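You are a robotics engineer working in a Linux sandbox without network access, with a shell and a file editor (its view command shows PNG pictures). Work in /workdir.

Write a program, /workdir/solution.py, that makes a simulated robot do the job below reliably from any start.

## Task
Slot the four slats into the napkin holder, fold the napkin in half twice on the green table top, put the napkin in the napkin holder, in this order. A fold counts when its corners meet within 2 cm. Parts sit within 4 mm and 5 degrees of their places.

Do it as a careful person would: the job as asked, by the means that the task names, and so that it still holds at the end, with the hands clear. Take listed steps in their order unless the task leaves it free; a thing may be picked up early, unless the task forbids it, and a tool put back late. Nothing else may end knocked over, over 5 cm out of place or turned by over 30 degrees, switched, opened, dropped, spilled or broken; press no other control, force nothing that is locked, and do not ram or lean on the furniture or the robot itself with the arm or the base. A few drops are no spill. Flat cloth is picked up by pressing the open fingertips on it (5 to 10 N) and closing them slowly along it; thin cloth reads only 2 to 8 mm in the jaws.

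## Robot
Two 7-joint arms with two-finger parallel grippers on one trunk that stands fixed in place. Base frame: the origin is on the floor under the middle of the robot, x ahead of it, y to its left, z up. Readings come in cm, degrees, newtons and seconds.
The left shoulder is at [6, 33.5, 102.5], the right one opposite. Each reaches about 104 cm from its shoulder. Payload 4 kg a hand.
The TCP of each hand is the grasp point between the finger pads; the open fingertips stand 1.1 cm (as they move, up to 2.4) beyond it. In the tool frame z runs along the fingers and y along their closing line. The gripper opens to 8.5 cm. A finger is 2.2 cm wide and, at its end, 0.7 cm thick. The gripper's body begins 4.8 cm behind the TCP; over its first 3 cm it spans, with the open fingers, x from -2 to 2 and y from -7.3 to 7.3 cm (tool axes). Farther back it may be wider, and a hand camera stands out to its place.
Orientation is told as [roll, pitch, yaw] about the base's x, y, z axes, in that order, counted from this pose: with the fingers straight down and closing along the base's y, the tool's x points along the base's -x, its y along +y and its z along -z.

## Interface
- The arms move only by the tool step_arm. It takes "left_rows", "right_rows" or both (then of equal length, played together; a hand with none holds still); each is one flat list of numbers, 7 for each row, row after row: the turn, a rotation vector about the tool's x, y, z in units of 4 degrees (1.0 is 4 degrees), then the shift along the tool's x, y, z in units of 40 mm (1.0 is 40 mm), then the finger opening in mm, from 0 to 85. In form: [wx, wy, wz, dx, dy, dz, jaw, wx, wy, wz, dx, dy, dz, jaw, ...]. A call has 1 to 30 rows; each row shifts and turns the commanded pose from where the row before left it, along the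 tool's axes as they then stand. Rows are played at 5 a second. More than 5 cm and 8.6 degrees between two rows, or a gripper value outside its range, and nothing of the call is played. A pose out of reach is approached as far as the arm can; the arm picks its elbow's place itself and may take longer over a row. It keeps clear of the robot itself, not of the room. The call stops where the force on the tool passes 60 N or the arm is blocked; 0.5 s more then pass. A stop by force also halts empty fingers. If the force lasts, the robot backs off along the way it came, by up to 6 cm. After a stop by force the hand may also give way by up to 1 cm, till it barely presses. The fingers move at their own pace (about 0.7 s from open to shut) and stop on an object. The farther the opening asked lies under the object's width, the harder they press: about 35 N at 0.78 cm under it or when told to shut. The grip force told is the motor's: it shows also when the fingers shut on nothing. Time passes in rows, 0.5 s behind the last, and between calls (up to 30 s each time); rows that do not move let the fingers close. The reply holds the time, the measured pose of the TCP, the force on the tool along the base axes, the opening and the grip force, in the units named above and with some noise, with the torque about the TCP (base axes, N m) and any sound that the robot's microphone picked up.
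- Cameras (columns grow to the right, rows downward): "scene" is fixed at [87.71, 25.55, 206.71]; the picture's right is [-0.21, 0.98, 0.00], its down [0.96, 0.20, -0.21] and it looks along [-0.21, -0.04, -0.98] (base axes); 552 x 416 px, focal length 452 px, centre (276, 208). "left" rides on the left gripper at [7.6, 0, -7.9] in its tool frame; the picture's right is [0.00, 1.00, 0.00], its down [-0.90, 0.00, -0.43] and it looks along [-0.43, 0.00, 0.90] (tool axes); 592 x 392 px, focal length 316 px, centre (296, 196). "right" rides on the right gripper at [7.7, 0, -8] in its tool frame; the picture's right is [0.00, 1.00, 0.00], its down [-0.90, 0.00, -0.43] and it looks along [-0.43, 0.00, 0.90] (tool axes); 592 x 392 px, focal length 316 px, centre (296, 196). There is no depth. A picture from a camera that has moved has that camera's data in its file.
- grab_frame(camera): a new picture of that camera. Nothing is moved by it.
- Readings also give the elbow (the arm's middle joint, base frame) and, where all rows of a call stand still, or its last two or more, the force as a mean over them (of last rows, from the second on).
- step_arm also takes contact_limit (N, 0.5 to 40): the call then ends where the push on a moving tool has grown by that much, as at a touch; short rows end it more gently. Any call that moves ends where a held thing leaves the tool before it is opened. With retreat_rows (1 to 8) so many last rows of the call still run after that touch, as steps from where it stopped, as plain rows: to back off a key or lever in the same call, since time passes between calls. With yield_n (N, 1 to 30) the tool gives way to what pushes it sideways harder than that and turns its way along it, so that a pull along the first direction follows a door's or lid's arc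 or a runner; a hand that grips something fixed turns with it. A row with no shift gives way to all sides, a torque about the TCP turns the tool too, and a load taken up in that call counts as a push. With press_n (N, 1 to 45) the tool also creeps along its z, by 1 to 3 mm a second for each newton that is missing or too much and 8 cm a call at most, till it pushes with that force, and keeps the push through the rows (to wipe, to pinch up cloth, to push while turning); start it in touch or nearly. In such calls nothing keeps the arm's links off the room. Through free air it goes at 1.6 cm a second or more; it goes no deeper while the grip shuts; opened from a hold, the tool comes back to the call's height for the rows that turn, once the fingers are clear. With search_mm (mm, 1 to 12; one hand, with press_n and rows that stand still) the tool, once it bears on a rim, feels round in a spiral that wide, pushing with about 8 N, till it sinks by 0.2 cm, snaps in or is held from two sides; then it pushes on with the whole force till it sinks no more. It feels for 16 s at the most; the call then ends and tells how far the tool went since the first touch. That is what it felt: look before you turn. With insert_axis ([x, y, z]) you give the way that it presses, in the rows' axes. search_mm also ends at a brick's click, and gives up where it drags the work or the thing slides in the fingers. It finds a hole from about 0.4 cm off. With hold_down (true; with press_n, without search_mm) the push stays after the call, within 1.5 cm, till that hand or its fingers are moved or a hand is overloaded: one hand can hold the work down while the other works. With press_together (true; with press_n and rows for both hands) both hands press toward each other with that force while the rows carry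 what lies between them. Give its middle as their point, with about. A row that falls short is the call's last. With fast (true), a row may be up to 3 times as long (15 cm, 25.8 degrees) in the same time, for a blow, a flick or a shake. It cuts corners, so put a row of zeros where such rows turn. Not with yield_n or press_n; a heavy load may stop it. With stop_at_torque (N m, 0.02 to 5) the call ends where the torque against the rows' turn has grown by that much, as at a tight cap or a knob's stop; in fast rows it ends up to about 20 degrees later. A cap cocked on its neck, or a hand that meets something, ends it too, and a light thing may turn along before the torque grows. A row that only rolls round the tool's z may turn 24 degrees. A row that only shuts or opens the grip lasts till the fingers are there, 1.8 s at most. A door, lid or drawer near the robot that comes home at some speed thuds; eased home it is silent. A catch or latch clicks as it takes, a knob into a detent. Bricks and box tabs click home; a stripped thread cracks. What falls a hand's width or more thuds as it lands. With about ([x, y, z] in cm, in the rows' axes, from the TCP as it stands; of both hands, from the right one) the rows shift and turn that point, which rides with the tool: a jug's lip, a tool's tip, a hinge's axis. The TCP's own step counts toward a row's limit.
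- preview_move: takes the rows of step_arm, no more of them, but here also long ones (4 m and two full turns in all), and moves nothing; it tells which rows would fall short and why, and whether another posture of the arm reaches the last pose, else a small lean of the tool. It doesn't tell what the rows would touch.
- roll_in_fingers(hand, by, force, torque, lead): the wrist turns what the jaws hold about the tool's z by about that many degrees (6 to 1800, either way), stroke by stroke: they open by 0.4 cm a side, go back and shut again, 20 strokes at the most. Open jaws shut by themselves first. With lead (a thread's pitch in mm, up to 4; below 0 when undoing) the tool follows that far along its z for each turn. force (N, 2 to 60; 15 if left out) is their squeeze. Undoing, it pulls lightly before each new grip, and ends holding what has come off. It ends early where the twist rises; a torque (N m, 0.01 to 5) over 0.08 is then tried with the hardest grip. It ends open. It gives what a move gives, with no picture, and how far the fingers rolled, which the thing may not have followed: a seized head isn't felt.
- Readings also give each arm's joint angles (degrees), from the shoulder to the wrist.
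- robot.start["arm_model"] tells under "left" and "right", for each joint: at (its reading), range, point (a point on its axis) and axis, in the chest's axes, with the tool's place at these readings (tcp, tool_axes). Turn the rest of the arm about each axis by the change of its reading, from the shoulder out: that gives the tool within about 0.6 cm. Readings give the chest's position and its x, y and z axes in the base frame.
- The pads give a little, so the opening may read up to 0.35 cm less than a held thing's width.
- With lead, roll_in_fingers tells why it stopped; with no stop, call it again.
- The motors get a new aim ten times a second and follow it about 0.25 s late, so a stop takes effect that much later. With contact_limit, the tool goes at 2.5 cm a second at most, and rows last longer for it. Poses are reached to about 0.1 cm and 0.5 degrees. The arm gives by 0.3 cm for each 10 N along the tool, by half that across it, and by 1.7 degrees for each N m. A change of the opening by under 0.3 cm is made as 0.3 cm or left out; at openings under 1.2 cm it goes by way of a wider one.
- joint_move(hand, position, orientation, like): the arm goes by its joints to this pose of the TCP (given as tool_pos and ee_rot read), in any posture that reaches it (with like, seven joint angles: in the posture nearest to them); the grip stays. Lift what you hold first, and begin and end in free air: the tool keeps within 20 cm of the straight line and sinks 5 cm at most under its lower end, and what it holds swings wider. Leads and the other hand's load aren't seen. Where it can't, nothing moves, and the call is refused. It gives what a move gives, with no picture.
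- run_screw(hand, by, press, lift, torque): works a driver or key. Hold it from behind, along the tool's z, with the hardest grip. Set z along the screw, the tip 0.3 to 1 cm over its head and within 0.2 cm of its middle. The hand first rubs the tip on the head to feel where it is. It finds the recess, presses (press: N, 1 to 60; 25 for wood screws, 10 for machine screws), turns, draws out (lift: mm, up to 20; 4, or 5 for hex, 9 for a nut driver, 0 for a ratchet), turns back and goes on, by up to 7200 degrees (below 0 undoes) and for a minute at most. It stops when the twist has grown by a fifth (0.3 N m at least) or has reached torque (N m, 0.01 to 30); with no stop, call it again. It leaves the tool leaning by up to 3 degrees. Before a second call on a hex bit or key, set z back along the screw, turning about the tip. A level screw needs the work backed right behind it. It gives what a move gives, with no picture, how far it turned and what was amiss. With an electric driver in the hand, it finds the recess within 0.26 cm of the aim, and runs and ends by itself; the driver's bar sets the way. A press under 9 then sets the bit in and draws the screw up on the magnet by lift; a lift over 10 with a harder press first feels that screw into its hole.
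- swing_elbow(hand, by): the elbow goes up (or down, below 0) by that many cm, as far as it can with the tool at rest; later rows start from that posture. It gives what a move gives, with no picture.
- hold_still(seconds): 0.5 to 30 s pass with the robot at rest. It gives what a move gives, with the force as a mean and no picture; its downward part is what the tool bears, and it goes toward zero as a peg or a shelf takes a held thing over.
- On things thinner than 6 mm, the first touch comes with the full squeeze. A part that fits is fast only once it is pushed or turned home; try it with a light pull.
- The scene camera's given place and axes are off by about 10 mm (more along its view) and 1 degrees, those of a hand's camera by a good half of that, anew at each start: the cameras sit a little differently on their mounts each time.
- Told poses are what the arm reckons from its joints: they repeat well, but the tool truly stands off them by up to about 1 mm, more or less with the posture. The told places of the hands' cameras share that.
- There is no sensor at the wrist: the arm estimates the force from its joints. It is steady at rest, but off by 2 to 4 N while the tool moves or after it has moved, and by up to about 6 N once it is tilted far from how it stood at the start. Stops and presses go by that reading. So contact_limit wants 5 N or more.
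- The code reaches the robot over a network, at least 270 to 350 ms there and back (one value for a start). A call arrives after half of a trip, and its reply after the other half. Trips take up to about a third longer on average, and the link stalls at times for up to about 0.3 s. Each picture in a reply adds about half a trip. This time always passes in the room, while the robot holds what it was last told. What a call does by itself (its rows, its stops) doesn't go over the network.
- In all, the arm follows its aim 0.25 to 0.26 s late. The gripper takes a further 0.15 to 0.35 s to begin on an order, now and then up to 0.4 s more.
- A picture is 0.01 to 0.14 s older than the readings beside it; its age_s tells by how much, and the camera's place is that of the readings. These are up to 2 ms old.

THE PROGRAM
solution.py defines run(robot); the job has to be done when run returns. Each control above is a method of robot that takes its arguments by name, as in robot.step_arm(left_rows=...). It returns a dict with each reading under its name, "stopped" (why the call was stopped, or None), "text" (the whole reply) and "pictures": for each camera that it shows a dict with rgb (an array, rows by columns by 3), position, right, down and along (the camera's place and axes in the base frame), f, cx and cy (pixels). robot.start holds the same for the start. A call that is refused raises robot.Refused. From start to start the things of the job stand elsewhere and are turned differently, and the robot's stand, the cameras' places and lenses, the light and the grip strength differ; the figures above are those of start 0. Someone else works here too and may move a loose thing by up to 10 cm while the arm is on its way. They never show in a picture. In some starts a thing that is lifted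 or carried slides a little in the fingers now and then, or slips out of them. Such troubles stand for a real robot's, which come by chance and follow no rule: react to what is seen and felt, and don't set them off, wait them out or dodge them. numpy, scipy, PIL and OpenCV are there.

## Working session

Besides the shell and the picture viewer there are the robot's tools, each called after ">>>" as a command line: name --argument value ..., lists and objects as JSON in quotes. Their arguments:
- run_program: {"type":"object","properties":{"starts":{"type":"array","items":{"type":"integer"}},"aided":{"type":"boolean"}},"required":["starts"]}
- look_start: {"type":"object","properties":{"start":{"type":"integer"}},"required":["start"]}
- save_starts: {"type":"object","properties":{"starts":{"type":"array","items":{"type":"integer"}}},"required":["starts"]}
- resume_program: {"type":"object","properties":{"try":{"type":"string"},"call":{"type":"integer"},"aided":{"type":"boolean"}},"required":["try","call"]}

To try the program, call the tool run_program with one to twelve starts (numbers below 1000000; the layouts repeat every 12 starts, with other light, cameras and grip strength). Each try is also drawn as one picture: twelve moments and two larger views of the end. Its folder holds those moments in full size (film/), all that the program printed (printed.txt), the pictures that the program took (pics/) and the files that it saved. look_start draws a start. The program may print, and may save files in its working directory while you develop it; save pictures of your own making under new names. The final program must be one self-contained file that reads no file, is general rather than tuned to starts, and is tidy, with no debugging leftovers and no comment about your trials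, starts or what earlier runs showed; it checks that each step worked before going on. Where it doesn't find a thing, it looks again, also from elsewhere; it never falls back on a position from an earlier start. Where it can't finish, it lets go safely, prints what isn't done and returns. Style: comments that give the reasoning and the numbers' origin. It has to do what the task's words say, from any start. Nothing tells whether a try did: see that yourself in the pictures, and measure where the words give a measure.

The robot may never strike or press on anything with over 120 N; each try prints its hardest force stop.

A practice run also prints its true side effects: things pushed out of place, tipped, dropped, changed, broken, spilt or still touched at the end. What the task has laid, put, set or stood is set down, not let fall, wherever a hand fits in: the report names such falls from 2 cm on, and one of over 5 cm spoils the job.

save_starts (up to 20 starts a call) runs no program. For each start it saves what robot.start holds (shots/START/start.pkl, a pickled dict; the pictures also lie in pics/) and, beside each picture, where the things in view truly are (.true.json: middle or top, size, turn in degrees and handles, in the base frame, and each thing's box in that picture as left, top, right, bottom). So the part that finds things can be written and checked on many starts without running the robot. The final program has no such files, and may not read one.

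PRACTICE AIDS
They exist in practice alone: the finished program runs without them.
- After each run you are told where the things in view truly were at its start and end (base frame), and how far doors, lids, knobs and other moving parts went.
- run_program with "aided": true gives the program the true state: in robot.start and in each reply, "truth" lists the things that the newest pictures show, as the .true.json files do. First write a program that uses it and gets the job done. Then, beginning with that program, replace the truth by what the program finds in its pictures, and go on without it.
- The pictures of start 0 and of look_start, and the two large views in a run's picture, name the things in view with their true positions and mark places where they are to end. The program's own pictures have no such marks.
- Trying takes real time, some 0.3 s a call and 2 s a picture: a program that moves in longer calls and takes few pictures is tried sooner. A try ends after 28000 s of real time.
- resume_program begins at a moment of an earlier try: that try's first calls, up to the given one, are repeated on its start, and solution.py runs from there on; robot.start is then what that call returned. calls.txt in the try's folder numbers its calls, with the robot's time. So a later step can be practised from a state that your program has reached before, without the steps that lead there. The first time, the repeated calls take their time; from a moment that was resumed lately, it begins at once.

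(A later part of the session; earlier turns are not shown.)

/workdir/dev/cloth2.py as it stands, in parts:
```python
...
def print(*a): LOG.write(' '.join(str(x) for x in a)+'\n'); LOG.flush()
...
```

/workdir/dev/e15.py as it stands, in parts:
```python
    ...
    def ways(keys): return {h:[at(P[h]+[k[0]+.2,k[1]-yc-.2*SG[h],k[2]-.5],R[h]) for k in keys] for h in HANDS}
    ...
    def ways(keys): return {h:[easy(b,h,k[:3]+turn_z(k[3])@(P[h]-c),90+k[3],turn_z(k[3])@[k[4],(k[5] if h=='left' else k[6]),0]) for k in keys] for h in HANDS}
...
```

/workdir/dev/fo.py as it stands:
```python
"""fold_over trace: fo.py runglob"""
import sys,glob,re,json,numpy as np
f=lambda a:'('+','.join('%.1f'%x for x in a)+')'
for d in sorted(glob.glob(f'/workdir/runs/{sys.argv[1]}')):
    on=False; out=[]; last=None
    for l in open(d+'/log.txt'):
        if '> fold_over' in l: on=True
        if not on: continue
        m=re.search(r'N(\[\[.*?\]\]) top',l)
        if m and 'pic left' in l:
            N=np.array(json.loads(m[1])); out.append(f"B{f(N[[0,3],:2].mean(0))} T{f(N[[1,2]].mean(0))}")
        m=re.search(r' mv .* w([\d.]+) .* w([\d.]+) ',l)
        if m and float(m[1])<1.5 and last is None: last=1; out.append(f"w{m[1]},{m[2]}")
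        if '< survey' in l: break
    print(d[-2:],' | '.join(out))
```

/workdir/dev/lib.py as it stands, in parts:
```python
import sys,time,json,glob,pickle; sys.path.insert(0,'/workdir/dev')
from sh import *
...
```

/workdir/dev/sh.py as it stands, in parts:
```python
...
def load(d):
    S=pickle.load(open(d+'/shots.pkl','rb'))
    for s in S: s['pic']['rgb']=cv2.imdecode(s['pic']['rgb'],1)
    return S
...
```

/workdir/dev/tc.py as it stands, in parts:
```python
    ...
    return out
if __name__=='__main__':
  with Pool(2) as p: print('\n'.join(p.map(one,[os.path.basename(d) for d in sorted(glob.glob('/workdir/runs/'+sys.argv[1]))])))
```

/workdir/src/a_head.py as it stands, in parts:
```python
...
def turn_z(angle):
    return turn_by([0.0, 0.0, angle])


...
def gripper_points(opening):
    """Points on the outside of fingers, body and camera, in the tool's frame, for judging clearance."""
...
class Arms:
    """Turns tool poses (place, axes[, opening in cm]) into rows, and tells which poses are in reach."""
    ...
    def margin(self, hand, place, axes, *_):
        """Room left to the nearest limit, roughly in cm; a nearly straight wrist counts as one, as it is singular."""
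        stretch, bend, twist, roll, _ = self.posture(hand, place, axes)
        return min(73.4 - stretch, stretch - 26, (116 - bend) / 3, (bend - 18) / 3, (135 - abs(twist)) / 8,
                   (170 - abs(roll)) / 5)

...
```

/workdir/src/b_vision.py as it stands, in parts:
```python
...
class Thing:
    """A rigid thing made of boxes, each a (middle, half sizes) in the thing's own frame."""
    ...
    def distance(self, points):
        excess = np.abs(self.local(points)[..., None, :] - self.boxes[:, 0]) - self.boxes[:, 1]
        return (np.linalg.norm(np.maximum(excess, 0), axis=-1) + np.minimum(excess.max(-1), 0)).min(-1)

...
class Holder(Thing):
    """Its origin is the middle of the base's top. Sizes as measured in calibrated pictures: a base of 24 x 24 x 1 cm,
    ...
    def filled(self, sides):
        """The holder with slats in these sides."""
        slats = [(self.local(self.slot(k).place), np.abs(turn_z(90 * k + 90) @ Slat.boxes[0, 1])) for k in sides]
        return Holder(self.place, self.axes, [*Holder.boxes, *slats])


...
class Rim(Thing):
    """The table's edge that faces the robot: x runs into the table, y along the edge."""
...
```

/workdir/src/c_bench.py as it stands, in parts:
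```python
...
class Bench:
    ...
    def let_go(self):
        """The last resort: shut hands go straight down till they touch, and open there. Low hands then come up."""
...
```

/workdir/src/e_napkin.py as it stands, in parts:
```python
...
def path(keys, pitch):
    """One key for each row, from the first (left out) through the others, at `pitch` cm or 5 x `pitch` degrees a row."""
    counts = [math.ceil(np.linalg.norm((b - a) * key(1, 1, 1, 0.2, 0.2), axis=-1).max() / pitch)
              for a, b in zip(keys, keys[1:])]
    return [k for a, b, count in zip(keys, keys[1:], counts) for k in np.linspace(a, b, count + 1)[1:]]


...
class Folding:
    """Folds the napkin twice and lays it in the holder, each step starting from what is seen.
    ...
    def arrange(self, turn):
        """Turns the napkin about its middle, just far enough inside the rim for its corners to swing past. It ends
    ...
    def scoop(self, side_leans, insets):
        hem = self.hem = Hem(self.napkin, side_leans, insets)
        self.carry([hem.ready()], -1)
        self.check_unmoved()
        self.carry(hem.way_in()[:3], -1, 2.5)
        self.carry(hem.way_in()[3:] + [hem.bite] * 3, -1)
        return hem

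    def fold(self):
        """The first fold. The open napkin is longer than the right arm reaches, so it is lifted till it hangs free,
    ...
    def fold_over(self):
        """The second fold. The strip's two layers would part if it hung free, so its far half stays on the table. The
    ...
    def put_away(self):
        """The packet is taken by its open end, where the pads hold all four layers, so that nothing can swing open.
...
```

```bash
cd /workdir; cat > dev/dry.py <<'E'
import sys; sys.path.insert(0,'/workdir/dev')
import lib
from lib import *
import pickle, types
class R: start=pickle.load(open('/workdir/shots/0/start.pkl','rb'))
class FB:
    def __init__(s,holder=None):
        s.arms=Arms(R); s.table=Thing([49.8+29,25,74],np.eye(3),[([0,0,-1.5],[30,60,1.5])]); s.out=[]; s.holder=holder; s.last={}; s.all=[]
        s.arms.pose=lambda h: s.last[h][:2]; s.arms.width=lambda h:.3; s.arms.settle=lambda t=0:0
        s.arms.grip=lambda *a,**k:0; s.arms.move=lambda h,*w,**k:s.go({h:w}); s.rest=lambda *a:0
        s.look=lambda c: types.SimpleNamespace(cloth=np.zeros((5,5),bool),dark=np.zeros((5,5),bool)); s.let_go=lambda:0; s.rise=lambda *a:0
    def go(s,ways,step=4):
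        s.all.append(ways)
        s.out.append({h:min(s.arms.margin(h,*p) for p in w) for h,w in ways.items()}); s.last.update({h:w[-1] for h,w in ways.items()})
        s.arms.jaw.update({h:w[-1][2] for h,w in ways.items()})
        if len(ways)==2:
            pts=lambda a:a[0]+gripper_points(a[2])@a[1].T
            d=min(np.linalg.norm(pts(a)[::3,None]-pts(b)[::3],axis=-1).min() for a,b in zip(ways['left'],ways['right']))
            s.out[-1]['gap']=d
            if s.holder: s.out[-1]['hol']=min(s.holder.distance(pts(a)).min() for w in ways.values() for a in w)
    def show(s): return ' | '.join(' '.join('%.1f'%v for v in o.values()) for o in s.out)
lib.cloth_corner=lambda v,r,e,o:e
lib.fit=lambda *a,**k:types.SimpleNamespace(support=[1])
lib.Slatting=lambda b:types.SimpleNamespace(run=lambda:0)
def make(y,sides,overhang,holder=None,**k):
    b=FB(holder); f=Folding(b); f.rim=Rim([49.8,0,74],np.eye(3)); f.check_unmoved=lambda:0; f.to_rim=lambda *a:0; f.lane=lambda *a:y
    f.napkin=types.SimpleNamespace(corners=np.array([[-overhang,y+sides[1]/2-.5,0],[-overhang,y-sides[1]/2+.5,0],[0,0,0],[0,0,0]]),sides=np.array(sides),middle=np.array([sides[0]/2-overhang,y,0]),turn=0)
    f.__dict__.update(k); return b,f
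if __name__=='__main__':
  for y in (22,29): b,f=make(y,(33.4,33.2),1.9); f.fold(); print('fold',y,b.show())
  for y in (18,20.5,24): b,f=make(y,(33,17),2.2); f.fold_over(); print('over',y,b.show())
  for x,y,t in ((66.6,-10.3,17),(74.6,-11.8,-15),(71.3,-13,34),(73,-8,-27),(75,-13,40),(64,-6,-44)):
      b,f=make(26,(16.8,17.2),2.6,Holder([x,y,75],turn_z(t)).filled(range(4))); f.put_away(); print('put',x,y,t,b.show())
  for s,o in (((33.4,33.2),1.9),((33,17),2.2),((16.8,17.2),2.6)):
      b,f=make(24,s,o); f.scoop((-20,5),(2,2)); b.out.clear(); f.let_go(); print('back',b.show())
  b,f=make(24,(17,33),-5); f.folds=1; print(f.arrange(-90),b.show())
E
python dev/dry.py
```

```text
fold 22 2.3 4.9 26.0 | -0.0 3.5 18.1 | 0.4 3.6 18.1 | 1.0 4.2 18.4 | 4.0 6.6 18.4 | 1.6 4.8 18.4 | 1.8 3.8 18.0 | 2.0 3.9 17.9
fold 29 5.4 7.0 26.0 | 2.3 5.7 18.1 | 2.7 5.7 18.1 | 3.5 6.4 18.4 | 5.9 2.1 18.4 | 3.1 3.2 18.4 | 3.0 6.4 18.0 | 3.2 6.6 17.9
over 18 -0.2 1.5 12.1 | -0.4 0.5 4.2 | -0.1 0.6 4.3 | 0.0 1.0 4.8 | 12.1 3.0 4.8 | 11.1 3.4 4.7
over 20.5 0.6 2.1 12.1 | 0.2 0.9 4.2 | 0.6 1.0 4.3 | 0.7 1.5 4.8 | 12.5 1.5 4.8 | 11.6 2.0 4.7
over 24 2.1 3.0 12.1 | 1.2 1.8 4.2 | 1.6 1.8 4.3 | 1.8 1.6 4.8 | 13.1 1.4 4.9 | 12.2 1.5 4.7
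put 66.6 -10.3 17 1.0 5.1 9.8 19.1 | -0.1 3.9 2.3 17.9 | 0.3 3.9 2.4 18.0 | 0.8 1.6 2.7 15.3 | 2.6 1.9 2.7 0.7 | 2.6 6.6 2.5 0.5
put 74.6 -11.8 -15 1.0 5.1 9.8 22.1 | -0.1 3.9 2.3 18.8 | 0.3 3.9 2.4 19.1 | 0.8 1.4 2.7 15.3 | 1.4 1.6 2.7 0.7 | 4.4 6.9 2.5 0.5
put 71.3 -13 34 1.0 5.1 9.8 25.4 | -0.1 3.9 2.3 22.9 | 0.3 3.9 2.4 23.1 | 0.8 1.5 2.6 15.3 | 0.8 1.4 2.6 0.7 | 0.8 8.7 2.5 0.5
put 73 -8 -27 1.0 5.1 9.8 20.9 | -0.1 3.9 2.3 15.8 | 0.3 3.9 2.4 16.1 | 0.8 2.5 2.7 15.3 | 1.4 2.9 2.7 0.7 | 4.1 6.8 2.5 0.5
put 75 -13 40 1.0 5.1 9.8 27.7 | -0.1 3.9 2.3 24.5 | 0.3 3.9 2.4 24.8 | -0.6 4.5 1.5 15.4 | -0.4 5.1 1.5 0.3 | 1.4 8.5 2.1 -0.3
put 64 -6 -44 1.0 5.1 9.8 15.8 | -0.1 3.9 2.3 11.0 | 0.3 3.9 2.4 11.3 | 0.8 4.5 2.5 14.1 | 1.5 5.3 2.5 0.7 | 7.8 5.3 2.5 0.5
back 7.0 1.6 19.5 | 2.7 1.5 19.1 | 2.2 2.0 18.6
back 9.4 1.9 3.9 | 0.1 1.5 3.2 | -0.3 4.3 2.9
back 3.1 9.4 3.2 | 0.1 4.6 3.2 | -0.3 4.3 2.9
[19.06 24.    0.  ] 11.4 | 10.5 | 9.7 | 8.6
```

>>> run_program --starts '[24,25,26,27,28,29,30,31,32,33,34,35]' --aided true

```text
start 24: the program ran to its end; ended at 475 s after 213 calls; force stops 0; side effects: none; picture: runs/029_start24/film.png
truly, at the start (base frame, cm): napkin holder middle [66.6, -10.3, 76.1], turned -163.0 degrees; side slat middle [60.0, 56.8, 76.6], turned -126.0 degrees; side slat middle [62.8, 54.8, 76.6], turned -126.0 degrees; side slat middle [65.5, 52.7, 76.6], turned -126.0 degrees; side slat middle [68.3, 50.7, 76.6], turned -126.0 degrees; napkin middle [67.0, 25.1, 74.0], its own corners [[50.9, 42.4, 74.1], [50.0, 10.2, 74.1], [82.2, 8.5, 74.1], [83.2, 40.8, 74.1]], 100% lying open; green table top top [79.8, 25.0, 74.0], turned -90.0 degrees; napkin holder top [66.6, -10.3, 75.0], turned -163.0 degrees; slotted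 block middle [64.2, 53.8, 74.9], turned -126.0 degrees
truly, at the end (base frame, cm): napkin holder middle [66.4, -10.1, 76.1], turned -163.0 degrees; side slat middle [63.5, 17.2, 74.6], turned 163.0 degrees; side slat middle [76.3, -7.2, 77.0], turned 107.0 degrees; side slat middle [63.4, -0.2, 77.0], turned -163.0 degrees; side slat middle [56.5, -13.2, 77.0], turned 107.0 degrees; napkin middle [65.7, 19.0, 74.6], its own corners [[54.5, 32.6, 74.1], [49.9, 10.5, 74.1], [82.2, 10.1, 74.1], [74.9, 25.0, 74.1]], 52% lying open; green table top top [79.8, 25.0, 74.0], turned -90.0 degrees; napkin holder top [66.4, -10.1, 75.0], turned -163.0 degrees; blue cased muffin middle [48.3, -61.5, 77.1], turned -129.0 degrees; slotted block middle [64.2, 53.8, 74.9], turned -126.0 degrees; muffin board middle [60.3, -69.5, 74.4], turned -90.0 degrees
Not done (a slat is missing): 1 of the 4 slats, 2 of the 2 folds, and putting the napkin in the holder.

start 25: the program ran to its end; ended at 678 s after 302 calls; force stops 0; side effects: none; picture: runs/029_start25/film.png
truly, at the start (base frame, cm): napkin holder middle [68.3, -7.4, 76.1], turned 18.0 degrees; side slat middle [57.0, 60.3, 76.6], turned -104.0 degrees; side slat middle [60.3, 59.5, 76.6], turned -104.0 degrees; side slat middle [63.6, 58.7, 76.6], turned -104.0 degrees; side slat middle [66.9, 57.9, 76.6], turned -104.0 degrees; napkin middle [74.6, 28.8, 74.0], its own corners [[58.4, 45.9, 74.1], [57.7, 13.6, 74.1], [90.0, 12.3, 74.1], [90.6, 44.6, 74.1]], 100% lying open; green table top top [79.8, 30.0, 74.0], turned -90.0 degrees; napkin holder top [68.3, -7.4, 75.0], turned 18.0 degrees; slotted block middle [62.0, 59.1, 74.9], turned -104.0 degrees
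truly, at the end (base frame, cm): napkin holder middle [68.1, -7.5, 76.1], turned 18.0 degrees; side slat middle [78.1, -4.4, 77.0], turned -72.0 degrees; side slat middle [65.0, 2.4, 77.0], turned 18.0 degrees; side slat middle [58.2, -10.7, 77.0], turned 108.0 degrees; side slat middle [71.2, -17.5, 77.0], turned -162.0 degrees; napkin middle [68.1, -7.9, 75.4], its own corners [[62.7, -17.1, 75.1], [63.0, -17.5, 75.2], [63.2, -17.6, 75.2], [62.8, -16.9, 75.1]], 27% lying open; green table top top [79.8, 30.0, 74.0], turned -90.0 degrees; napkin holder top [68.1, -7.5, 75.0], turned 18.0 degrees; blue cased muffin middle [48.3, -56.5, 77.1], turned -129.0 degrees; red cased muffin middle [48.3, -64.5, 77.1], turned 106.0 degrees; green cased muffin middle [56.3, -56.5, 77.1], turned 12.0 degrees; blue cased muffin middle [56.3, -64.5, 77.1], turned -113.0 degrees; slotted block middle [62.0, 59.1, 74.9], turned -104.0 degrees; green cased muffin middle [64.3, -56.5, 77.1], turned -160.0 degrees; muffin board middle [60.3, -64.5, 74.4], turned -90.0 degrees; red cased muffin middle [64.3, -64.5, 77.1], turned 90.0 degrees

start 26: the program ran to its end; ended at 1146 s after 540 calls; force stops 0; side effects: none; picture: runs/029_start26/film.png
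truly, at the start (base frame, cm): napkin holder middle [67.8, -7.5, 76.1], turned 89.0 degrees; side slat middle [63.6, 58.1, 76.6], turned -122.0 degrees; side slat middle [66.5, 56.3, 76.6], turned -122.0 degrees; side slat middle [69.4, 54.5, 76.6], turned -122.0 degrees; side slat middle [72.3, 52.7, 76.6], turned -122.0 degrees; napkin middle [76.3, 25.7, 74.0], its own corners [[60.7, 43.4, 74.1], [58.9, 11.1, 74.1], [91.1, 8.7, 74.1], [92.9, 41.0, 74.1]], 100% lying open; green table top top [79.8, 25.0, 74.0], turned -90.0 degrees; napkin holder top [67.8, -7.5, 75.0], turned 89.0 degrees; slotted block middle [68.0, 55.4, 74.9], turned -122.0 degrees
truly, at the end (base frame, cm): napkin holder middle [67.6, -7.4, 76.1], turned 89.0 degrees; side slat middle [67.9, 3.0, 77.0], turned 179.0 degrees; side slat middle [57.2, -7.2, 77.0], turned 89.0 degrees; side slat middle [67.4, -17.8, 77.0], turned 179.0 degrees; side slat middle [101.3, 51.4, 76.6], turned -109.0 degrees; napkin middle [76.3, 25.7, 74.0], its own corners [[60.7, 43.4, 74.1], [58.9, 11.1, 74.1], [91.1, 8.7, 74.1], [92.9, 41.0, 74.1]], 100% lying open; green table top top [79.8, 25.0, 74.0], turned -90.0 degrees; napkin holder top [67.6, -7.4, 75.0], turned 89.0 degrees; blue cased muffin middle [48.3, -61.5, 77.1], turned -129.0 degrees; muffin board middle [60.3, -69.5, 74.4], turned -90.0 degrees
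Not done (not all four slats are in the holder): 1 of the 4 slats, 2 of the 2 folds, and putting the napkin in the holder.

start 27: the program ran to its end; ended at 657 s after 302 calls; force stops 0; side effects: none; picture: runs/029_start27/film.png
truly, at the start (base frame, cm): napkin holder middle [73.1, -8.2, 76.1], turned 153.0 degrees; side slat middle [64.3, 61.3, 76.6], turned -123.0 degrees; side slat middle [67.1, 59.5, 76.6], turned -123.0 degrees; side slat middle [70.0, 57.6, 76.6], turned -123.0 degrees; side slat middle [72.9, 55.8, 76.6], turned -123.0 degrees; napkin middle [70.3, 25.0, 74.0], its own corners [[53.8, 41.9, 74.1], [53.6, 9.5, 74.1], [85.9, 8.7, 74.1], [86.1, 41.0, 74.1]], 100% lying open; green table top top [79.8, 25.0, 74.0], turned -90.0 degrees; napkin holder top [73.1, -8.2, 75.0], turned 153.0 degrees; slotted block middle [68.6, 58.6, 74.9], turned -123.0 degrees
truly, at the end (base frame, cm): napkin holder middle [73.0, -8.2, 76.1], turned 152.0 degrees; side slat middle [63.9, -3.2, 77.0], turned 62.0 degrees; side slat middle [68.2, -17.4, 77.0], turned 152.0 degrees; side slat middle [78.0, 1.0, 77.0], turned 152.0 degrees; side slat middle [82.2, -13.1, 77.0], turned -118.0 degrees; napkin middle [73.2, -8.0, 75.4], its own corners [[62.8, -11.4, 75.2], [63.2, -11.1, 75.3], [63.3, -11.8, 75.3], [63.1, -11.0, 75.1]], 27% lying open; green table top top [79.8, 25.0, 74.0], turned -90.0 degrees; napkin holder top [73.0, -8.2, 75.0], turned 152.0 degrees; blue cased muffin middle [48.3, -61.5, 77.1], turned -129.0 degrees; red cased muffin middle [48.3, -69.5, 77.1], turned 106.0 degrees; green cased muffin middle [56.3, -61.5, 77.1], turned 12.0 degrees; blue cased muffin middle [56.3, -69.5, 77.1], turned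 -113.0 degrees; green cased muffin middle [64.3, -61.5, 77.1], turned -160.0 degrees; muffin board middle [60.3, -69.5, 74.4], turned -90.0 degrees; red cased muffin middle [64.3, -69.5, 77.1], turned 90.0 degrees; slotted block middle [68.5, 58.6, 74.9], turned -123.0 degrees

start 28: the program ran to its end; ended at 712 s after 324 calls; force stops 0; side effects: none; picture: runs/029_start28/film.png
truly, at the start (base frame, cm): napkin holder middle [71.3, -13.0, 76.1], turned -146.0 degrees; side slat middle [58.3, 53.5, 76.6], turned -100.0 degrees; side slat middle [61.7, 52.9, 76.6], turned -100.0 degrees; side slat middle [65.0, 52.3, 76.6], turned -100.0 degrees; side slat middle [68.4, 51.7, 76.6], turned -100.0 degrees; napkin middle [74.4, 24.7, 74.0], its own corners [[56.8, 40.4, 74.1], [58.9, 8.2, 74.1], [91.1, 9.6, 74.1], [89.1, 41.8, 74.1]], 100% lying open; green table top top [79.8, 25.0, 74.0], turned -90.0 degrees; napkin holder top [71.3, -13.0, 75.0], turned -146.0 degrees; slotted block middle [63.3, 52.6, 74.9], turned -100.0 degrees
truly, at the end (base frame, cm): napkin holder middle [71.1, -13.0, 76.1], turned -145.0 degrees; side slat middle [79.7, -7.1, 77.0], turned -55.0 degrees; side slat middle [65.2, -4.5, 77.0], turned 35.0 degrees; side slat middle [62.6, -19.0, 77.0], turned -55.0 degrees; side slat middle [77.1, -21.5, 77.0], turned -145.0 degrees; napkin middle [71.1, -12.8, 75.4], its own corners [[69.2, -24.0, 75.2], [69.5, -23.6, 75.3], [69.9, -22.7, 75.4], [69.1, -23.2, 75.1]], 27% lying open; green table top top [79.8, 25.0, 74.0], turned -90.0 degrees; napkin holder top [71.1, -13.0, 75.0], turned -145.0 degrees; blue cased muffin middle [48.3, -61.5, 77.1], turned -129.0 degrees; red cased muffin middle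 [48.3, -69.5, 77.1], turned 106.0 degrees; green cased muffin middle [56.3, -61.5, 77.1], turned 12.0 degrees; blue cased muffin middle [56.3, -69.5, 77.1], turned -113.0 degrees; green cased muffin middle [64.3, -61.5, 77.1], turned -160.0 degrees; slotted block middle [63.3, 52.6, 74.9], turned -100.0 degrees; muffin board middle [60.3, -69.5, 74.4], turned -90.0 degrees; red cased muffin middle [64.3, -69.5, 77.1], turned 90.0 degrees

start 29: the program ran to its end; ended at 685 s after 315 calls; force stops 0; side effects: none; picture: runs/029_start29/film.png
truly, at the start (base frame, cm): napkin holder middle [64.1, -9.2, 76.1], turned 2.0 degrees; side slat middle [57.2, 52.8, 76.6], turned -73.0 degrees; side slat middle [60.4, 53.8, 76.6], turned -73.0 degrees; side slat middle [63.7, 54.8, 76.6], turned -73.0 degrees; side slat middle [66.9, 55.8, 76.6], turned -73.0 degrees; napkin middle [70.3, 24.9, 74.0], its own corners [[53.8, 41.9, 74.1], [53.6, 9.5, 74.1], [85.9, 8.6, 74.1], [86.2, 41.0, 74.1]], 100% lying open; green table top top [79.8, 25.0, 74.0], turned -90.0 degrees; napkin holder top [64.1, -9.2, 75.0], turned 2.0 degrees; slotted block middle [62.1, 54.3, 74.9], turned -73.0 degrees
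truly, at the end (base frame, cm): napkin holder middle [64.0, -9.1, 76.1], turned 2.0 degrees; side slat middle [63.7, 1.2, 77.0], turned -178.0 degrees; side slat middle [53.7, -9.5, 77.0], turned 92.0 degrees; side slat middle [64.5, -19.5, 77.0], turned -178.0 degrees; side slat middle [74.4, -8.7, 77.0], turned 92.0 degrees; napkin middle [63.9, -9.6, 75.4], its own corners [[56.0, -16.5, 75.1], [56.1, -17.1, 75.2], [56.1, -17.3, 75.3], [56.3, -16.4, 75.1]], 27% lying open; green table top top [79.8, 25.0, 74.0], turned -90.0 degrees; napkin holder top [64.0, -9.1, 75.0], turned 2.0 degrees; blue cased muffin middle [48.3, -61.5, 77.1], turned -129.0 degrees; red cased muffin middle [48.3, -69.5, 77.1], turned 106.0 degrees; green cased muffin middle [56.3, -61.5, 77.1], turned 12.0 degrees; blue cased muffin middle [56.3, -69.5, 77.1], turned -113.0 degrees; slotted block middle [62.1, 54.3, 74.9], turned -73.0 degrees; green cased muffin middle [64.3, -61.5, 77.1], turned -160.0 degrees; muffin board middle [60.3, -69.5, 74.4], turned -90.0 degrees; red cased muffin middle [64.3, -69.5, 77.1], turned 90.0 degrees

start 30: the program ran to its end; ended at 744 s after 346 calls; force stops 0; side effects: none; picture: runs/029_start30/film.png
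truly, at the start (base frame, cm): napkin holder middle [70.8, -8.5, 76.1], turned 118.0 degrees; side slat middle [59.0, 52.9, 76.6], turned -70.0 degrees; side slat middle [62.2, 54.0, 76.6], turned -70.0 degrees; side slat middle [65.4, 55.1, 76.6], turned -70.0 degrees; side slat middle [68.6, 56.3, 76.6], turned -70.0 degrees; napkin middle [70.3, 25.0, 74.0], its own corners [[53.8, 41.9, 74.1], [53.6, 9.5, 74.1], [85.9, 8.7, 74.1], [86.1, 41.0, 74.1]], 100% lying open; green table top top [79.8, 25.0, 74.0], turned -90.0 degrees; napkin holder top [70.8, -8.5, 75.0], turned 118.0 degrees; slotted block middle [63.8, 54.6, 74.9], turned -70.0 degrees
truly, at the end (base frame, cm): napkin holder middle [70.7, -8.5, 76.1], turned 118.0 degrees; side slat middle [79.8, -3.5, 77.0], turned 118.0 degrees; side slat middle [65.8, 0.7, 77.0], turned -152.0 degrees; side slat middle [61.5, -13.4, 77.0], turned 119.0 degrees; side slat middle [75.7, -17.6, 77.0], turned -152.0 degrees; napkin middle [70.9, -9.2, 75.5], its own corners [[67.5, -19.4, 75.1], [67.4, -18.9, 75.3], [67.6, -19.2, 75.3], [67.2, -18.8, 75.1]], 27% lying open; green table top top [79.8, 25.0, 74.0], turned -90.0 degrees; napkin holder top [70.7, -8.5, 75.0], turned 118.0 degrees; blue cased muffin middle [48.3, -61.5, 77.1], turned -129.0 degrees; red cased muffin middle [48.3, -69.5, 77.1], turned 106.0 degrees; green cased muffin middle [56.3, -61.5, 77.1], turned 12.0 degrees; blue cased muffin middle [56.3, -69.5, 77.1], turned -113.0 degrees; green cased muffin middle [64.3, -61.5, 77.1], turned -160.0 degrees; slotted block middle [63.6, 54.5, 74.9], turned -70.0 degrees; muffin board middle [60.3, -69.5, 74.4], turned -90.0 degrees; red cased muffin middle [64.3, -69.5, 77.1], turned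 90.0 degrees

start 31: the program ran to its end; ended at 1331 s after 578 calls; force stops 0; side effects: none; picture: runs/029_start31/film.png
truly, at the start (base frame, cm): napkin holder middle [74.7, -11.8, 76.1], turned 75.0 degrees; side slat middle [63.4, 54.6, 76.6], turned -97.0 degrees; side slat middle [66.8, 54.1, 76.6], turned -97.0 degrees; side slat middle [70.2, 53.7, 76.6], turned -97.0 degrees; side slat middle [73.5, 53.3, 76.6], turned -97.0 degrees; napkin middle [67.2, 26.1, 74.0], its own corners [[51.0, 43.3, 74.1], [50.3, 11.0, 74.1], [82.6, 9.7, 74.1], [83.2, 42.0, 74.1]], 100% lying open; green table top top [79.8, 25.0, 74.0], turned -90.0 degrees; napkin holder top [74.7, -11.8, 75.0], turned 75.0 degrees
truly, at the end (base frame, cm): napkin holder middle [75.0, -11.5, 76.1], turned 71.0 degrees; side slat middle [78.3, -1.6, 77.0], turned -19.0 degrees; side slat middle [65.2, -8.1, 77.0], turned -108.0 degrees; side slat middle [71.7, -21.3, 77.0], turned 162.0 degrees; side slat middle [78.4, 53.0, 76.6], turned -98.0 degrees; napkin middle [67.7, 26.6, 74.1], its own corners [[51.0, 43.1, 74.1], [52.2, 11.0, 74.1], [82.9, 10.3, 74.1], [83.4, 42.6, 74.1]], 100% lying open; green table top top [79.8, 25.0, 74.0], turned -90.0 degrees; napkin holder top [75.0, -11.5, 75.0], turned 71.0 degrees; blue cased muffin middle [48.3, -61.5, 77.1], turned -129.0 degrees; red cased muffin middle [48.3, -69.5, 77.1], turned 106.0 degrees; green cased muffin middle [56.3, -61.5, 77.1], turned 12.0 degrees; blue cased muffin middle [56.3, -69.5, 77.1], turned -113.0 degrees; green cased muffin middle [64.3, -61.5, 77.1], turned -160.0 degrees; muffin board middle [60.3, -69.5, 74.4], turned -90.0 degrees; red cased muffin middle [64.3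, -69.5, 77.1], turned 90.0 degrees; blue cased muffin middle [72.3, -61.5, 77.1], turned -176.0 degrees
Not done (not all four slats are in the holder): 1 of the 4 slats, 2 of the 2 folds, and putting the napkin in the holder.

start 32: the program ran to its end; ended at 584 s after 272 calls; force stops 0; side effects: none; picture: runs/029_start32/film.png
truly, at the start (base frame, cm): napkin holder middle [66.6, -6.0, 76.1], turned -89.0 degrees; side slat middle [64.2, 56.7, 76.6], turned -113.0 degrees; side slat middle [67.4, 55.3, 76.6], turned -113.0 degrees; side slat middle [70.5, 54.0, 76.6], turned -113.0 degrees; side slat middle [73.6, 52.7, 76.6], turned -113.0 degrees; napkin middle [74.4, 24.8, 74.0], its own corners [[57.2, 40.8, 74.1], [58.5, 8.6, 74.1], [90.8, 9.3, 74.1], [89.4, 41.5, 74.1]], 100% lying open; green table top top [79.8, 25.0, 74.0], turned -90.0 degrees; napkin holder top [66.6, -6.0, 75.0], turned -89.0 degrees; slotted block middle [68.9, 54.7, 74.9], turned -113.0 degrees
truly, at the end (base frame, cm): napkin holder middle [66.5, -6.0, 76.1], turned -88.0 degrees; side slat middle [66.2, 4.4, 77.0], turned -178.0 degrees; side slat middle [56.1, -6.4, 77.0], turned 92.0 degrees; side slat middle [66.8, -16.4, 77.0], turned -178.0 degrees; side slat middle [76.9, -5.6, 77.0], turned 92.0 degrees; napkin middle [66.2, -5.9, 75.5], its own corners [[59.9, -14.7, 75.2], [58.4, -13.4, 75.1], [58.7, -13.7, 75.1], [59.7, -13.8, 75.1]], 26% lying open; green table top top [79.8, 25.0, 74.0], turned -90.0 degrees; napkin holder top [66.5, -6.0, 75.0], turned -88.0 degrees; blue cased muffin middle [48.3, -61.5, 77.1], turned -129.0 degrees; green cased muffin middle [56.3, -61.5, 77.1], turned 12.0 degrees; blue cased muffin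 middle [56.3, -69.5, 77.1], turned -113.0 degrees; green cased muffin middle [64.3, -61.5, 77.1], turned -160.0 degrees; muffin board middle [60.3, -69.5, 74.4], turned -90.0 degrees; red cased muffin middle [64.3, -69.5, 77.1], turned 90.0 degrees; slotted block middle [68.8, 54.7, 74.9], turned -113.0 degrees; blue cased muffin middle [72.3, -61.5, 77.1], turned -176.0 degrees

start 33: the program ran to its end; ended at 1007 s after 470 calls; force stops 0; side effects: none; picture: runs/029_start33/film.png
truly, at the start (base frame, cm): napkin holder middle [72.5, -11.8, 76.1], turned -162.0 degrees; side slat middle [57.9, 57.2, 76.6], turned -74.0 degrees; side slat middle [61.1, 58.1, 76.6], turned -74.0 degrees; side slat middle [64.4, 59.1, 76.6], turned -74.0 degrees; side slat middle [67.7, 60.0, 76.6], turned -74.0 degrees; napkin middle [70.3, 24.9, 74.0], its own corners [[53.8, 41.9, 74.1], [53.6, 9.5, 74.1], [85.9, 8.6, 74.1], [86.2, 41.0, 74.1]], 100% lying open; green table top top [79.8, 25.0, 74.0], turned -90.0 degrees; napkin holder top [72.5, -11.8, 75.0], turned -162.0 degrees; slotted block middle [62.8, 58.6, 74.9], turned -74.0 degrees
truly, at the end (base frame, cm): napkin holder middle [72.3, -11.6, 76.1], turned -162.0 degrees; side slat middle [69.2, -1.7, 77.0], turned -162.0 degrees; side slat middle [62.4, -14.8, 77.0], turned 108.0 degrees; side slat middle [82.2, -8.4, 77.0], turned 108.0 degrees; side slat middle [75.5, -21.4, 77.0], turned -162.0 degrees; napkin middle [72.5, -11.2, 75.4], its own corners [[67.6, -21.2, 75.1], [67.9, -20.8, 75.3], [68.1, -20.8, 75.3], [67.4, -20.9, 75.1]], 27% lying open; green table top top [79.8, 25.0, 74.0], turned -90.0 degrees; napkin holder top [72.3, -11.6, 75.0], turned -162.0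 degrees; blue cased muffin middle [48.3, -61.5, 77.1], turned -129.0 degrees; slotted block middle [62.7, 58.6, 74.9], turned -74.0 degrees; muffin board middle [60.3, -69.5, 74.4], turned -90.0 degrees

start 34: the program ran to its end; ended at 704 s after 314 calls; force stops 0; side effects: none; picture: runs/029_start34/film.png
truly, at the start (base frame, cm): napkin holder middle [71.2, -7.2, 76.1], turned 72.0 degrees; side slat middle [60.5, 61.6, 76.6], turned -117.0 degrees; side slat middle [63.5, 60.0, 76.6], turned -117.0 degrees; side slat middle [66.5, 58.4, 76.6], turned -117.0 degrees; side slat middle [69.6, 56.9, 76.6], turned -117.0 degrees; napkin middle [73.5, 23.1, 74.0], its own corners [[57.3, 40.2, 74.1], [56.6, 7.9, 74.1], [88.9, 6.6, 74.1], [89.5, 38.9, 74.1]], 100% lying open; green table top top [79.8, 25.0, 74.0], turned -90.0 degrees; napkin holder top [71.2, -7.2, 75.0], turned 72.0 degrees; slotted block middle [65.0, 59.2, 74.9], turned -117.0 degrees
truly, at the end (base frame, cm): napkin holder middle [70.9, -7.1, 76.1], turned 71.0 degrees; side slat middle [61.0, -3.7, 77.0], turned 71.0 degrees; side slat middle [67.5, -17.0, 77.0], turned 161.0 degrees; side slat middle [74.3, 2.7, 77.0], turned 161.0 degrees; side slat middle [80.7, -10.6, 77.0], turned -109.0 degrees; napkin middle [69.7, -7.2, 75.8], its own corners [[61.3, -11.6, 75.2], [60.7, -10.7, 75.1], [60.2, -10.1, 78.0], [61.8, -11.1, 75.1]], 26% lying open; green table top top [79.8, 25.0, 74.0], turned -90.0 degrees; napkin holder top [70.9, -7.1, 75.0], turned 71.0 degrees; blue cased muffin middle [48.3, -61.5, 77.1], turned -129.0 degrees; red cased muffin middle [48.3, -69.5, 77.1], turned 106.0 degrees; green cased muffin middle [56.3, -61.5, 77.1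], turned 12.0 degrees; blue cased muffin middle [56.3, -69.5, 77.1], turned -113.0 degrees; green cased muffin middle [64.3, -61.5, 77.1], turned -160.0 degrees; muffin board middle [60.3, -69.5, 74.4], turned -90.0 degrees; slotted block middle [65.1, 59.2, 74.9], turned -117.0 degrees; red cased muffin middle [64.3, -69.5, 77.1], turned 90.0 degrees

start 35: the program ran to its end; ended at 1366 s after 594 calls; force stops 0; side effects: none; picture: runs/029_start35/film.png
truly, at the start (base frame, cm): napkin holder middle [69.6, -6.3, 76.1], turned -95.0 degrees; side slat middle [59.1, 57.8, 76.6], turned -88.0 degrees; side slat middle [62.5, 57.9, 76.6], turned -88.0 degrees; side slat middle [65.9, 58.0, 76.6], turned -88.0 degrees; side slat middle [69.3, 58.2, 76.6], turned -88.0 degrees; napkin middle [70.3, 24.9, 74.0], its own corners [[53.8, 41.9, 74.1], [53.6, 9.5, 74.1], [85.9, 8.6, 74.1], [86.2, 41.0, 74.1]], 100% lying open; green table top top [79.8, 25.0, 74.0], turned -90.0 degrees; napkin holder top [69.6, -6.3, 75.0], turned -95.0 degrees; slotted block middle [64.2, 58.0, 74.9], turned -88.0 degrees
truly, at the end (base frame, cm): napkin holder middle [69.6, -6.2, 76.1], turned -95.0 degrees; side slat middle [59.3, -5.2, 77.0], turned 85.0 degrees; side slat middle [68.7, -16.6, 77.0], turned 175.0 degrees; side slat middle [70.5, 4.2, 77.0], turned -5.0 degrees; side slat middle [70.0, 57.7, 76.6], turned -88.0 degrees; napkin middle [70.3, 24.9, 74.0], its own corners [[53.8, 41.9, 74.1], [53.6, 9.5, 74.1], [85.9, 8.6, 74.1], [86.2, 41.0, 74.1]], 100% lying open; green table top top [79.8, 25.0, 74.0], turned -90.0 degrees; napkin holder top [69.6, -6.2, 75.0], turned -95.0 degrees; blue cased muffin middle [48.3, -61.5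, 77.1], turned -129.0 degrees; red cased muffin middle [48.3, -69.5, 77.1], turned 106.0 degrees; green cased muffin middle [56.3, -61.5, 77.1], turned 12.0 degrees; blue cased muffin middle [56.3, -69.5, 77.1], turned -113.0 degrees; green cased muffin middle [64.3, -61.5, 77.1], turned -160.0 degrees; muffin board middle [60.3, -69.5, 74.4], turned -90.0 degrees; slotted block middle [64.9, 57.9, 74.9], turned -88.0 degrees; red cased muffin middle [64.3, -69.5, 77.1], turned 90.0 degrees
Not done (not all four slats are in the holder): 1 of the 4 slats, 2 of the 2 folds, and putting the napkin in the holder.
```

```bash
cd /workdir; for d in runs/029*; do echo "== $d: $(grep '!!' $d/log.txt | sed -E 's/ +/ /g; s/ \[.*//; s/^ ?([0-9]+) [0-9.]+ !! (Mishap|GiveUp)/\1/' | cut -c1-45 | head -14 | tr '\n' ';')"; done; python dev/cs.py '029*' | grep -v -E 'Mishap|GiveUp|variant|##'
```

```text
== runs/029_start24: 55 the slat slipped out;213 a slat is missing;
== runs/029_start25: 
== runs/029_start26: 500 a pose lies out of reach;519 a pose lies out of reach;538 a pose lies out of reach;540 not all four slats are in the holder;
== runs/029_start27: 
== runs/029_start28: 
== runs/029_start29: 226 the napkin does not come to the table's e;
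== runs/029_start30: 257 the napkin does not come to the table's e;
== runs/029_start31: 56 the slat slipped out;112 the holder is no longer where it was;574 not all four slats are in the holder;
== runs/029_start32: 
== runs/029_start33: 145 the slat slipped out;
== runs/029_start34: 
== runs/029_start35: 111 the slat slipped out;590 not all four slats are in the holder;
== 029_start24
== 029_start25
   197 fold  top 74.1 s[33.6,33.0] t-1.0 f0.92
    207 left seen-exp [-0.   0.2] true-seen [[0.1, -0.1]]
    209 right seen-exp [-0.6 -0.4] true-seen [[0.1, 0.0]]
   238 fold_over [0.3,0.1] [0.7,0.0] top 75.6 s[33.0,17.0] t0.9 f0.92
    246 left seen-exp [-0.2  1.8] true-seen [[-0.0, -0.1], [-0.3, -0.3]]
    248 right seen-exp [0.7 1.3] true-seen []
   272 put_away max 0.8 [[0.0,0.0,0.0],[0.1,-0.3,0.1],[0.2,-0.4,0.2],[0.4,0.3,0.0]] top 77.1 
== 029_start26
== 029_start27
   197 fold  top 74.1 s[33.6,33.0] t-1.9 f0.92
    207 left seen-exp [ 0.  -0.1] true-seen [[0.1, -0.0]]
    209 right seen-exp [-0.1 -0.6] true-seen [[0.0, -0.1]]
   238 fold_over [0.1,0.4] [0.3,-0.4] top 75.8 s[33.0,16.9] t1.0 f0.92
    246 left seen-exp [-0.2  0.3] true-seen [[-0.0, -0.0], [-0.0, -0.4]]
    248 right seen-exp [0.7 0.1] true-seen []
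   272 put_away max 0.5 [[0.0,-0.5,0.1],[-0.2,-0.1,0.2],[0.1,-0.4,0.2],[0.0,0.0,0.0]] top 76.7 
== 029_start28
   202 fold  top 74.1 s[33.6,33.0] t-0.2 f0.92
    212 left seen-exp [0.3 0.7] true-seen [[0.1, 0.0]]
    214 right seen-exp [-0.8  0.3] true-seen [[0.1, -0.0]]
   242 fold_over [0.5,0.0] [0.8,0.3] top 75.6 s[33.3,17.0] t0.9 f0.91
    268 left seen-exp [0.5 2.5] true-seen [[0.1, 0.1], [-0.3, -0.4]]
    270 right seen-exp [1.8 1.9] true-seen []
   294 put_away max 1.5 [[0.0,0.0,0.0],[0.7,0.1,0.2],[1.1,0.9,0.3],[0.6,0.5,0.0]] top 76.4 
== 029_start29
   167 fold  top 74.1 s[33.7,33.1] t-1.1 f0.92
    177 left seen-exp [0.9 0.2] true-seen [[0.0, -0.0]]
    179 right seen-exp [-0.1 -0.2] true-seen [[0.2, -0.1]]
   208 fold_over [0.2,0.3] [0.5,-0.1] top 75.8 s[33.0,16.9] t1.1 f0.92
   251 fold_over [0.2,0.4] [0.4,0.0] top 75.7 s[33.2,16.9] t2.0 f0.91
    259 left seen-exp [-0.2  2.1] true-seen [[-0.1, -0.1], [-0.2, -0.6]]
    261 right seen-exp [0.6 1.8] true-seen []
   285 put_away max 1.4 [[0.0,0.0,0.0],[-0.4,-0.5,0.1],[-0.3,-0.6,0.2],[0.3,0.6,0.0]] top 77.1 
== 029_start30
   198 fold  top 74.2 s[33.7,33.0] t-1.3 f0.92
    208 left seen-exp [0.4 0.2] true-seen [[0.1, -0.1]]
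    210 right seen-exp [ 0.  -0.6] true-seen [[-0.0, 0.0]]
   239 fold_over [-0.2,0.6] [0.1,-0.5] top 75.9 s[33.1,16.8] t1.7 f0.92
   282 fold_over [-0.2,0.6] [0.1,-0.5] top 75.9 s[33.2,16.9] t1.9 f0.91
    290 left seen-exp [0.3 1.8] true-seen [[0.1, -0.2], [0.1, -0.9]]
    292 right seen-exp [1.7 1.4] true-seen []
   316 put_away max 0.7 [[-0.1,-0.7,0.1],[-0.6,-0.2,0.2],[-0.2,-0.5,0.2],[0.0,0.0,0.0]] top 77.7 
== 029_start31
== 029_start32
   167 fold  top 74.1 s[33.7,33.1] t-0.6 f0.93
    177 left seen-exp [0.  0.3] true-seen [[0.2, 0.1]]
    179 right seen-exp [-0.6 -0.2] true-seen [[-0.1, 0.2]]
   208 fold_over [0.0,0.7] [0.2,-0.1] top 75.9 s[33.1,16.8] t1.6 f0.92
    216 left seen-exp [-0.3  0. ] true-seen [[-0.0, 0.0], [-0.1, -0.8]]
    218 right seen-exp [-0.5 -1.1] true-seen []
   242 put_away max 2.3 [[1.9,-1.3,0.1],[0.0,0.0,0.0],[0.6,-0.2,0.1],[2.0,-0.5,0.0]] top 77.6 
== 029_start33
   347 fold  top 74.2 s[33.2,33.3] t-0.0 f0.93
    357 left seen-exp [0.1 0.1] true-seen [[0.1, -0.1]]
    359 right seen-exp [-0.6 -0. ] true-seen [[0.1, -0.2]]
   388 fold_over [0.2,0.0] [0.6,0.0] top 75.7 s[33.1,16.9] t1.3 f0.92
    414 left seen-exp [-1.3  1.2] true-seen [[-0.0, 0.0], [-0.2, 0.0]]
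    416 right seen-exp [-0.5  1.1] true-seen []
   440 put_away max 0.7 [[-0.4,0.0,0.1],[0.1,0.1,0.2],[0.2,0.2,0.3],[0.0,0.0,0.0]] top 76.7 
== 029_start34
   200 fold  top 74.1 s[33.5,33.1] t-1.6 f0.92
    210 left seen-exp [-0.1 -0.7] true-seen [[-0.1, -0.1]]
    212 right seen-exp [ 0.2 -1.3] true-seen [[0.2, 0.1]]
   241 fold_over [0.2,0.6] [0.3,-0.4] top 75.9 s[33.1,16.8] t2.1 f0.91
    258 left seen-exp [-2.   2.3] true-seen [[-0.1, -0.1], [-0.2, -0.7]]
    260 right seen-exp [-1.   1.8] true-seen []
   284 put_away max 2.5 [[0.0,0.0,0.0],[-2.3,0.9,0.0],[-1.9,-0.3,1.0],[0.1,0.6,0.0]] top 77.0 
== 029_start35
```

```bash
cd /workdir; python dev/fo.py '029*' | cut -c1-260; for s in 28 29 34; do echo == $s; awk '/> fold_over/{c++} c>=1' runs/029_start$s/log.txt | grep -E 'survey O|!!|> (fold_over|to_rim|put_away|arrange|let_go|search)|fit H|lies_ins' | sed -E 's/ +/ /g; s/cpu.*//' | cut -c1-150 | head -22; done
```

```text
24 
25 B(80.2,28.6) T(48.1,28.3,73.8)
26 
27 B(80.2,28.7) T(48.1,28.5,73.8)
28 B(80.7,28.7) T(48.5,28.5,73.9)
29 B(80.1,28.5) T(48.0,28.4,73.8)
30 B(80.1,28.8) T(48.0,28.2,73.8)
31 
32 B(80.1,29.0) T(47.9,28.6,73.8)
33 B(80.5,28.7) T(48.4,28.5,73.9)
34 B(80.2,29.1) T(48.0,28.3,73.8)
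35 
== 28
 233 503.6 > fold_over
 233 503.6 > to_rim -3.99 2.20
 242 522.3 < survey O m[64.3,21.0] s[33.3,17.0] t0.9 f0.91 c[[48.1,28.2],[47.9,12.5],[80.6,13.1],[80.7,28.1]] 
 251 539.4 < survey O m[63.8,21.5] s[32.9,17.0] t1.2 f0.91 c[[47.7,28.7],[47.9,12.8],[79.9,13.7],[79.8,28.9]] 
 260 556.4 < survey O m[63.9,21.5] s[32.7,17.1] t1.3 f0.91 c[[47.4,28.3],[47.9,12.8],[80.0,13.8],[80.0,28.8]] 
 278 599.1 < survey O m[58.9,22.8] s[16.9,16.6] t-5.6 f0.92 c[[51.4,31.6],[50.8,15.5],[65.8,14.5],[67.7,29.8]] 
 279 599.1 > arrange -174.43
 289 627.6 < survey O m[62.4,26.1] s[16.9,16.6] t-3.2 f0.93 c[[55.1,34.3],[53.7,18.5],[70.2,17.7],[70.3,33.7]] 
 290 627.6 > put_away
 294 637.8 fit H[71.09, -13.05, 75.07] y34.86 s[0.93] d [-0.01, 0.0, 0.0]
 294 637.8 fit H[71.09, -13.05, 75.07] y34.86 s[0.94] d [0.0, 0.0, 0.0]
 294 637.8 > to_rim 1.65 2.60
 304 659.1 < survey O m[55.3,26.2] s[16.9,16.6] t2.8 f0.93 c[[46.7,33.7],[47.4,17.9],[64.0,18.6],[62.4,34.7]] 
 315 686.5 fit H[71.09, -12.89, 75.07] y35.01 s[0.86] d [0.09, 0.12, 0.0]
 315 686.5 fit H[71.0, -12.92, 75.07] y34.95 s[1.0] d [-0.0, 0.16, 0.0]
 319 697.1 > lies_inside
 323 706.2 fit H[71.09, -13.01, 75.07] y34.91 s[0.99] d [0.02, 0.03, 0.0]
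 323 706.2 fit H[71.09, -13.01, 75.07] y34.91 s[0.99] d [-0.0, -0.0, 0.0]
 323 706.2 < lies_inside True 
== 29
 199 427.0 > fold_over
 199 427.0 > to_rim -4.52 2.20
 208 447.0 < survey O m[63.9,20.9] s[33.0,16.9] t1.1 f0.92 c[[47.8,28.3],[48.0,12.4],[80.3,13.2],[80.3,28.0]] 
 217 464.7 < survey O m[63.6,21.3] s[32.6,17.0] t1.5 f0.91 c[[47.4,28.3],[47.9,12.8],[79.8,13.7],[79.7,28.7]] 
 226 482.1 < survey O m[63.6,21.3] s[32.6,17.0] t1.6 f0.91 c[[47.5,28.4],[48.0,12.6],[79.8,13.7],[79.5,28.7]] 
 226 482.1 !! Mishap the napkin does not come to the table's edge [run:1225, next_step:1250, fold_over:1448, to_rim:1409]
 226 482.1 > let_go
 226 482.1 > search
 231 491.5 < survey O m[63.6,21.3] s[32.6,17.0] t1.3 f0.91 c[[47.5,28.4],[47.8,12.8],[79.8,13.8],[79.6,28.8]] 
 232 491.5 > arrange -1.30
 241 509.3 < survey O m[68.9,20.9] s[33.2,16.7] t0.3 f0.92 c[[53.1,28.6],[52.4,12.8],[85.3,12.9],[85.1,28.2]] 
 242 509.3 > fold_over
 242 509.3 > to_rim -4.51 2.20
 251 528.4 < survey O m[64.0,21.1] s[33.2,16.9] t2.0 f0.91 c[[47.8,28.2],[48.2,12.3],[80.6,13.7],[80.2,28.7]] 
 269 570.6 < survey O m[59.1,22.8] s[16.8,18.0] t1.8 f0.88 c[[50.5,31.2],[51.3,15.1],[67.8,15.0],[66.9,30.5]] 
 270 570.6 > arrange -181.76
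 280 599.5 < survey O m[63.0,26.1] s[16.8,17.8] t-3.1 f0.90 c[[55.2,34.8],[54.3,19.0],[70.6,17.0],[71.5,33.2]] 
 281 599.5 > put_away
 285 609.7 fit H[63.99, -9.13, 75.06] y2.12 s[0.92] d [-0.11, 0.02, 0.0]
 285 609.7 fit H[63.98, -9.13, 75.06] y2.14 s[0.94] d [-0.01, -0.0, 0.0]
 285 609.7 > to_rim 1.19 2.60
 295 632.1 < survey O m[55.7,25.6] s[16.7,17.6] t0.2 f0.91 c[[47.6,34.1],[47.7,17.9],[64.1,17.1],[63.7,33.4]] 
== 34
 232 506.4 > fold_over
 232 506.4 > to_rim -4.91 2.20
 241 525.9 < survey O m[63.9,21.3] s[33.1,16.8] t2.1 f0.91 c[[47.9,28.5],[47.9,12.5],[80.5,14.2],[80.1,28.8]] 
 250 543.5 < survey O m[63.4,21.8] s[32.9,17.0] t3.1 f0.90 c[[47.3,28.5],[47.8,12.7],[79.8,14.8],[79.3,29.5]] 
 268 586.4 < survey O m[58.1,23.0] s[18.1,17.1] t-3.3 f0.90 c[[49.8,31.7],[50.1,15.5],[66.3,15.1],[66.5,30.6]] 
 269 586.4 > arrange -176.74
 279 615.4 < survey O m[62.9,26.2] s[18.0,16.7] t-2.8 f0.92 c[[54.5,34.0],[54.6,18.7],[71.3,17.7],[71.1,33.8]] 
 280 615.4 > put_away
 284 625.7 fit H[70.71, -7.17, 75.04] y-19.12 s[0.94] d [0.07, -0.03, 0.0]
 284 625.7 fit H[70.7, -7.16, 75.04] y-19.12 s[0.94] d [-0.0, -0.0, 0.0]
 284 625.7 > to_rim 0.77 2.60
 294 648.2 < survey O m[55.7,25.8] s[17.8,16.8] t-2.4 f0.92 c[[47.5,33.5],[47.1,18.3],[64.0,17.5],[63.9,33.5]] 
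 305 677.3 fit H[70.78, -6.94, 75.04] y-19.42 s[0.96] d [-0.0, 0.23, 0.0]
 305 677.3 fit H[70.76, -7.03, 75.04] y-19.07 s[0.98] d [0.01, 0.14, 0.0]
 309 689.1 > lies_inside
 313 697.7 fit H[70.7, -7.13, 75.04] y-19.12 s[0.94] d [-0.02, 0.03, 0.0]
 313 697.7 fit H[70.7, -7.13, 75.04] y-19.11 s[0.95] d [0.0, 0.0, 0.0]
 313 697.7 < lies_inside True 
```

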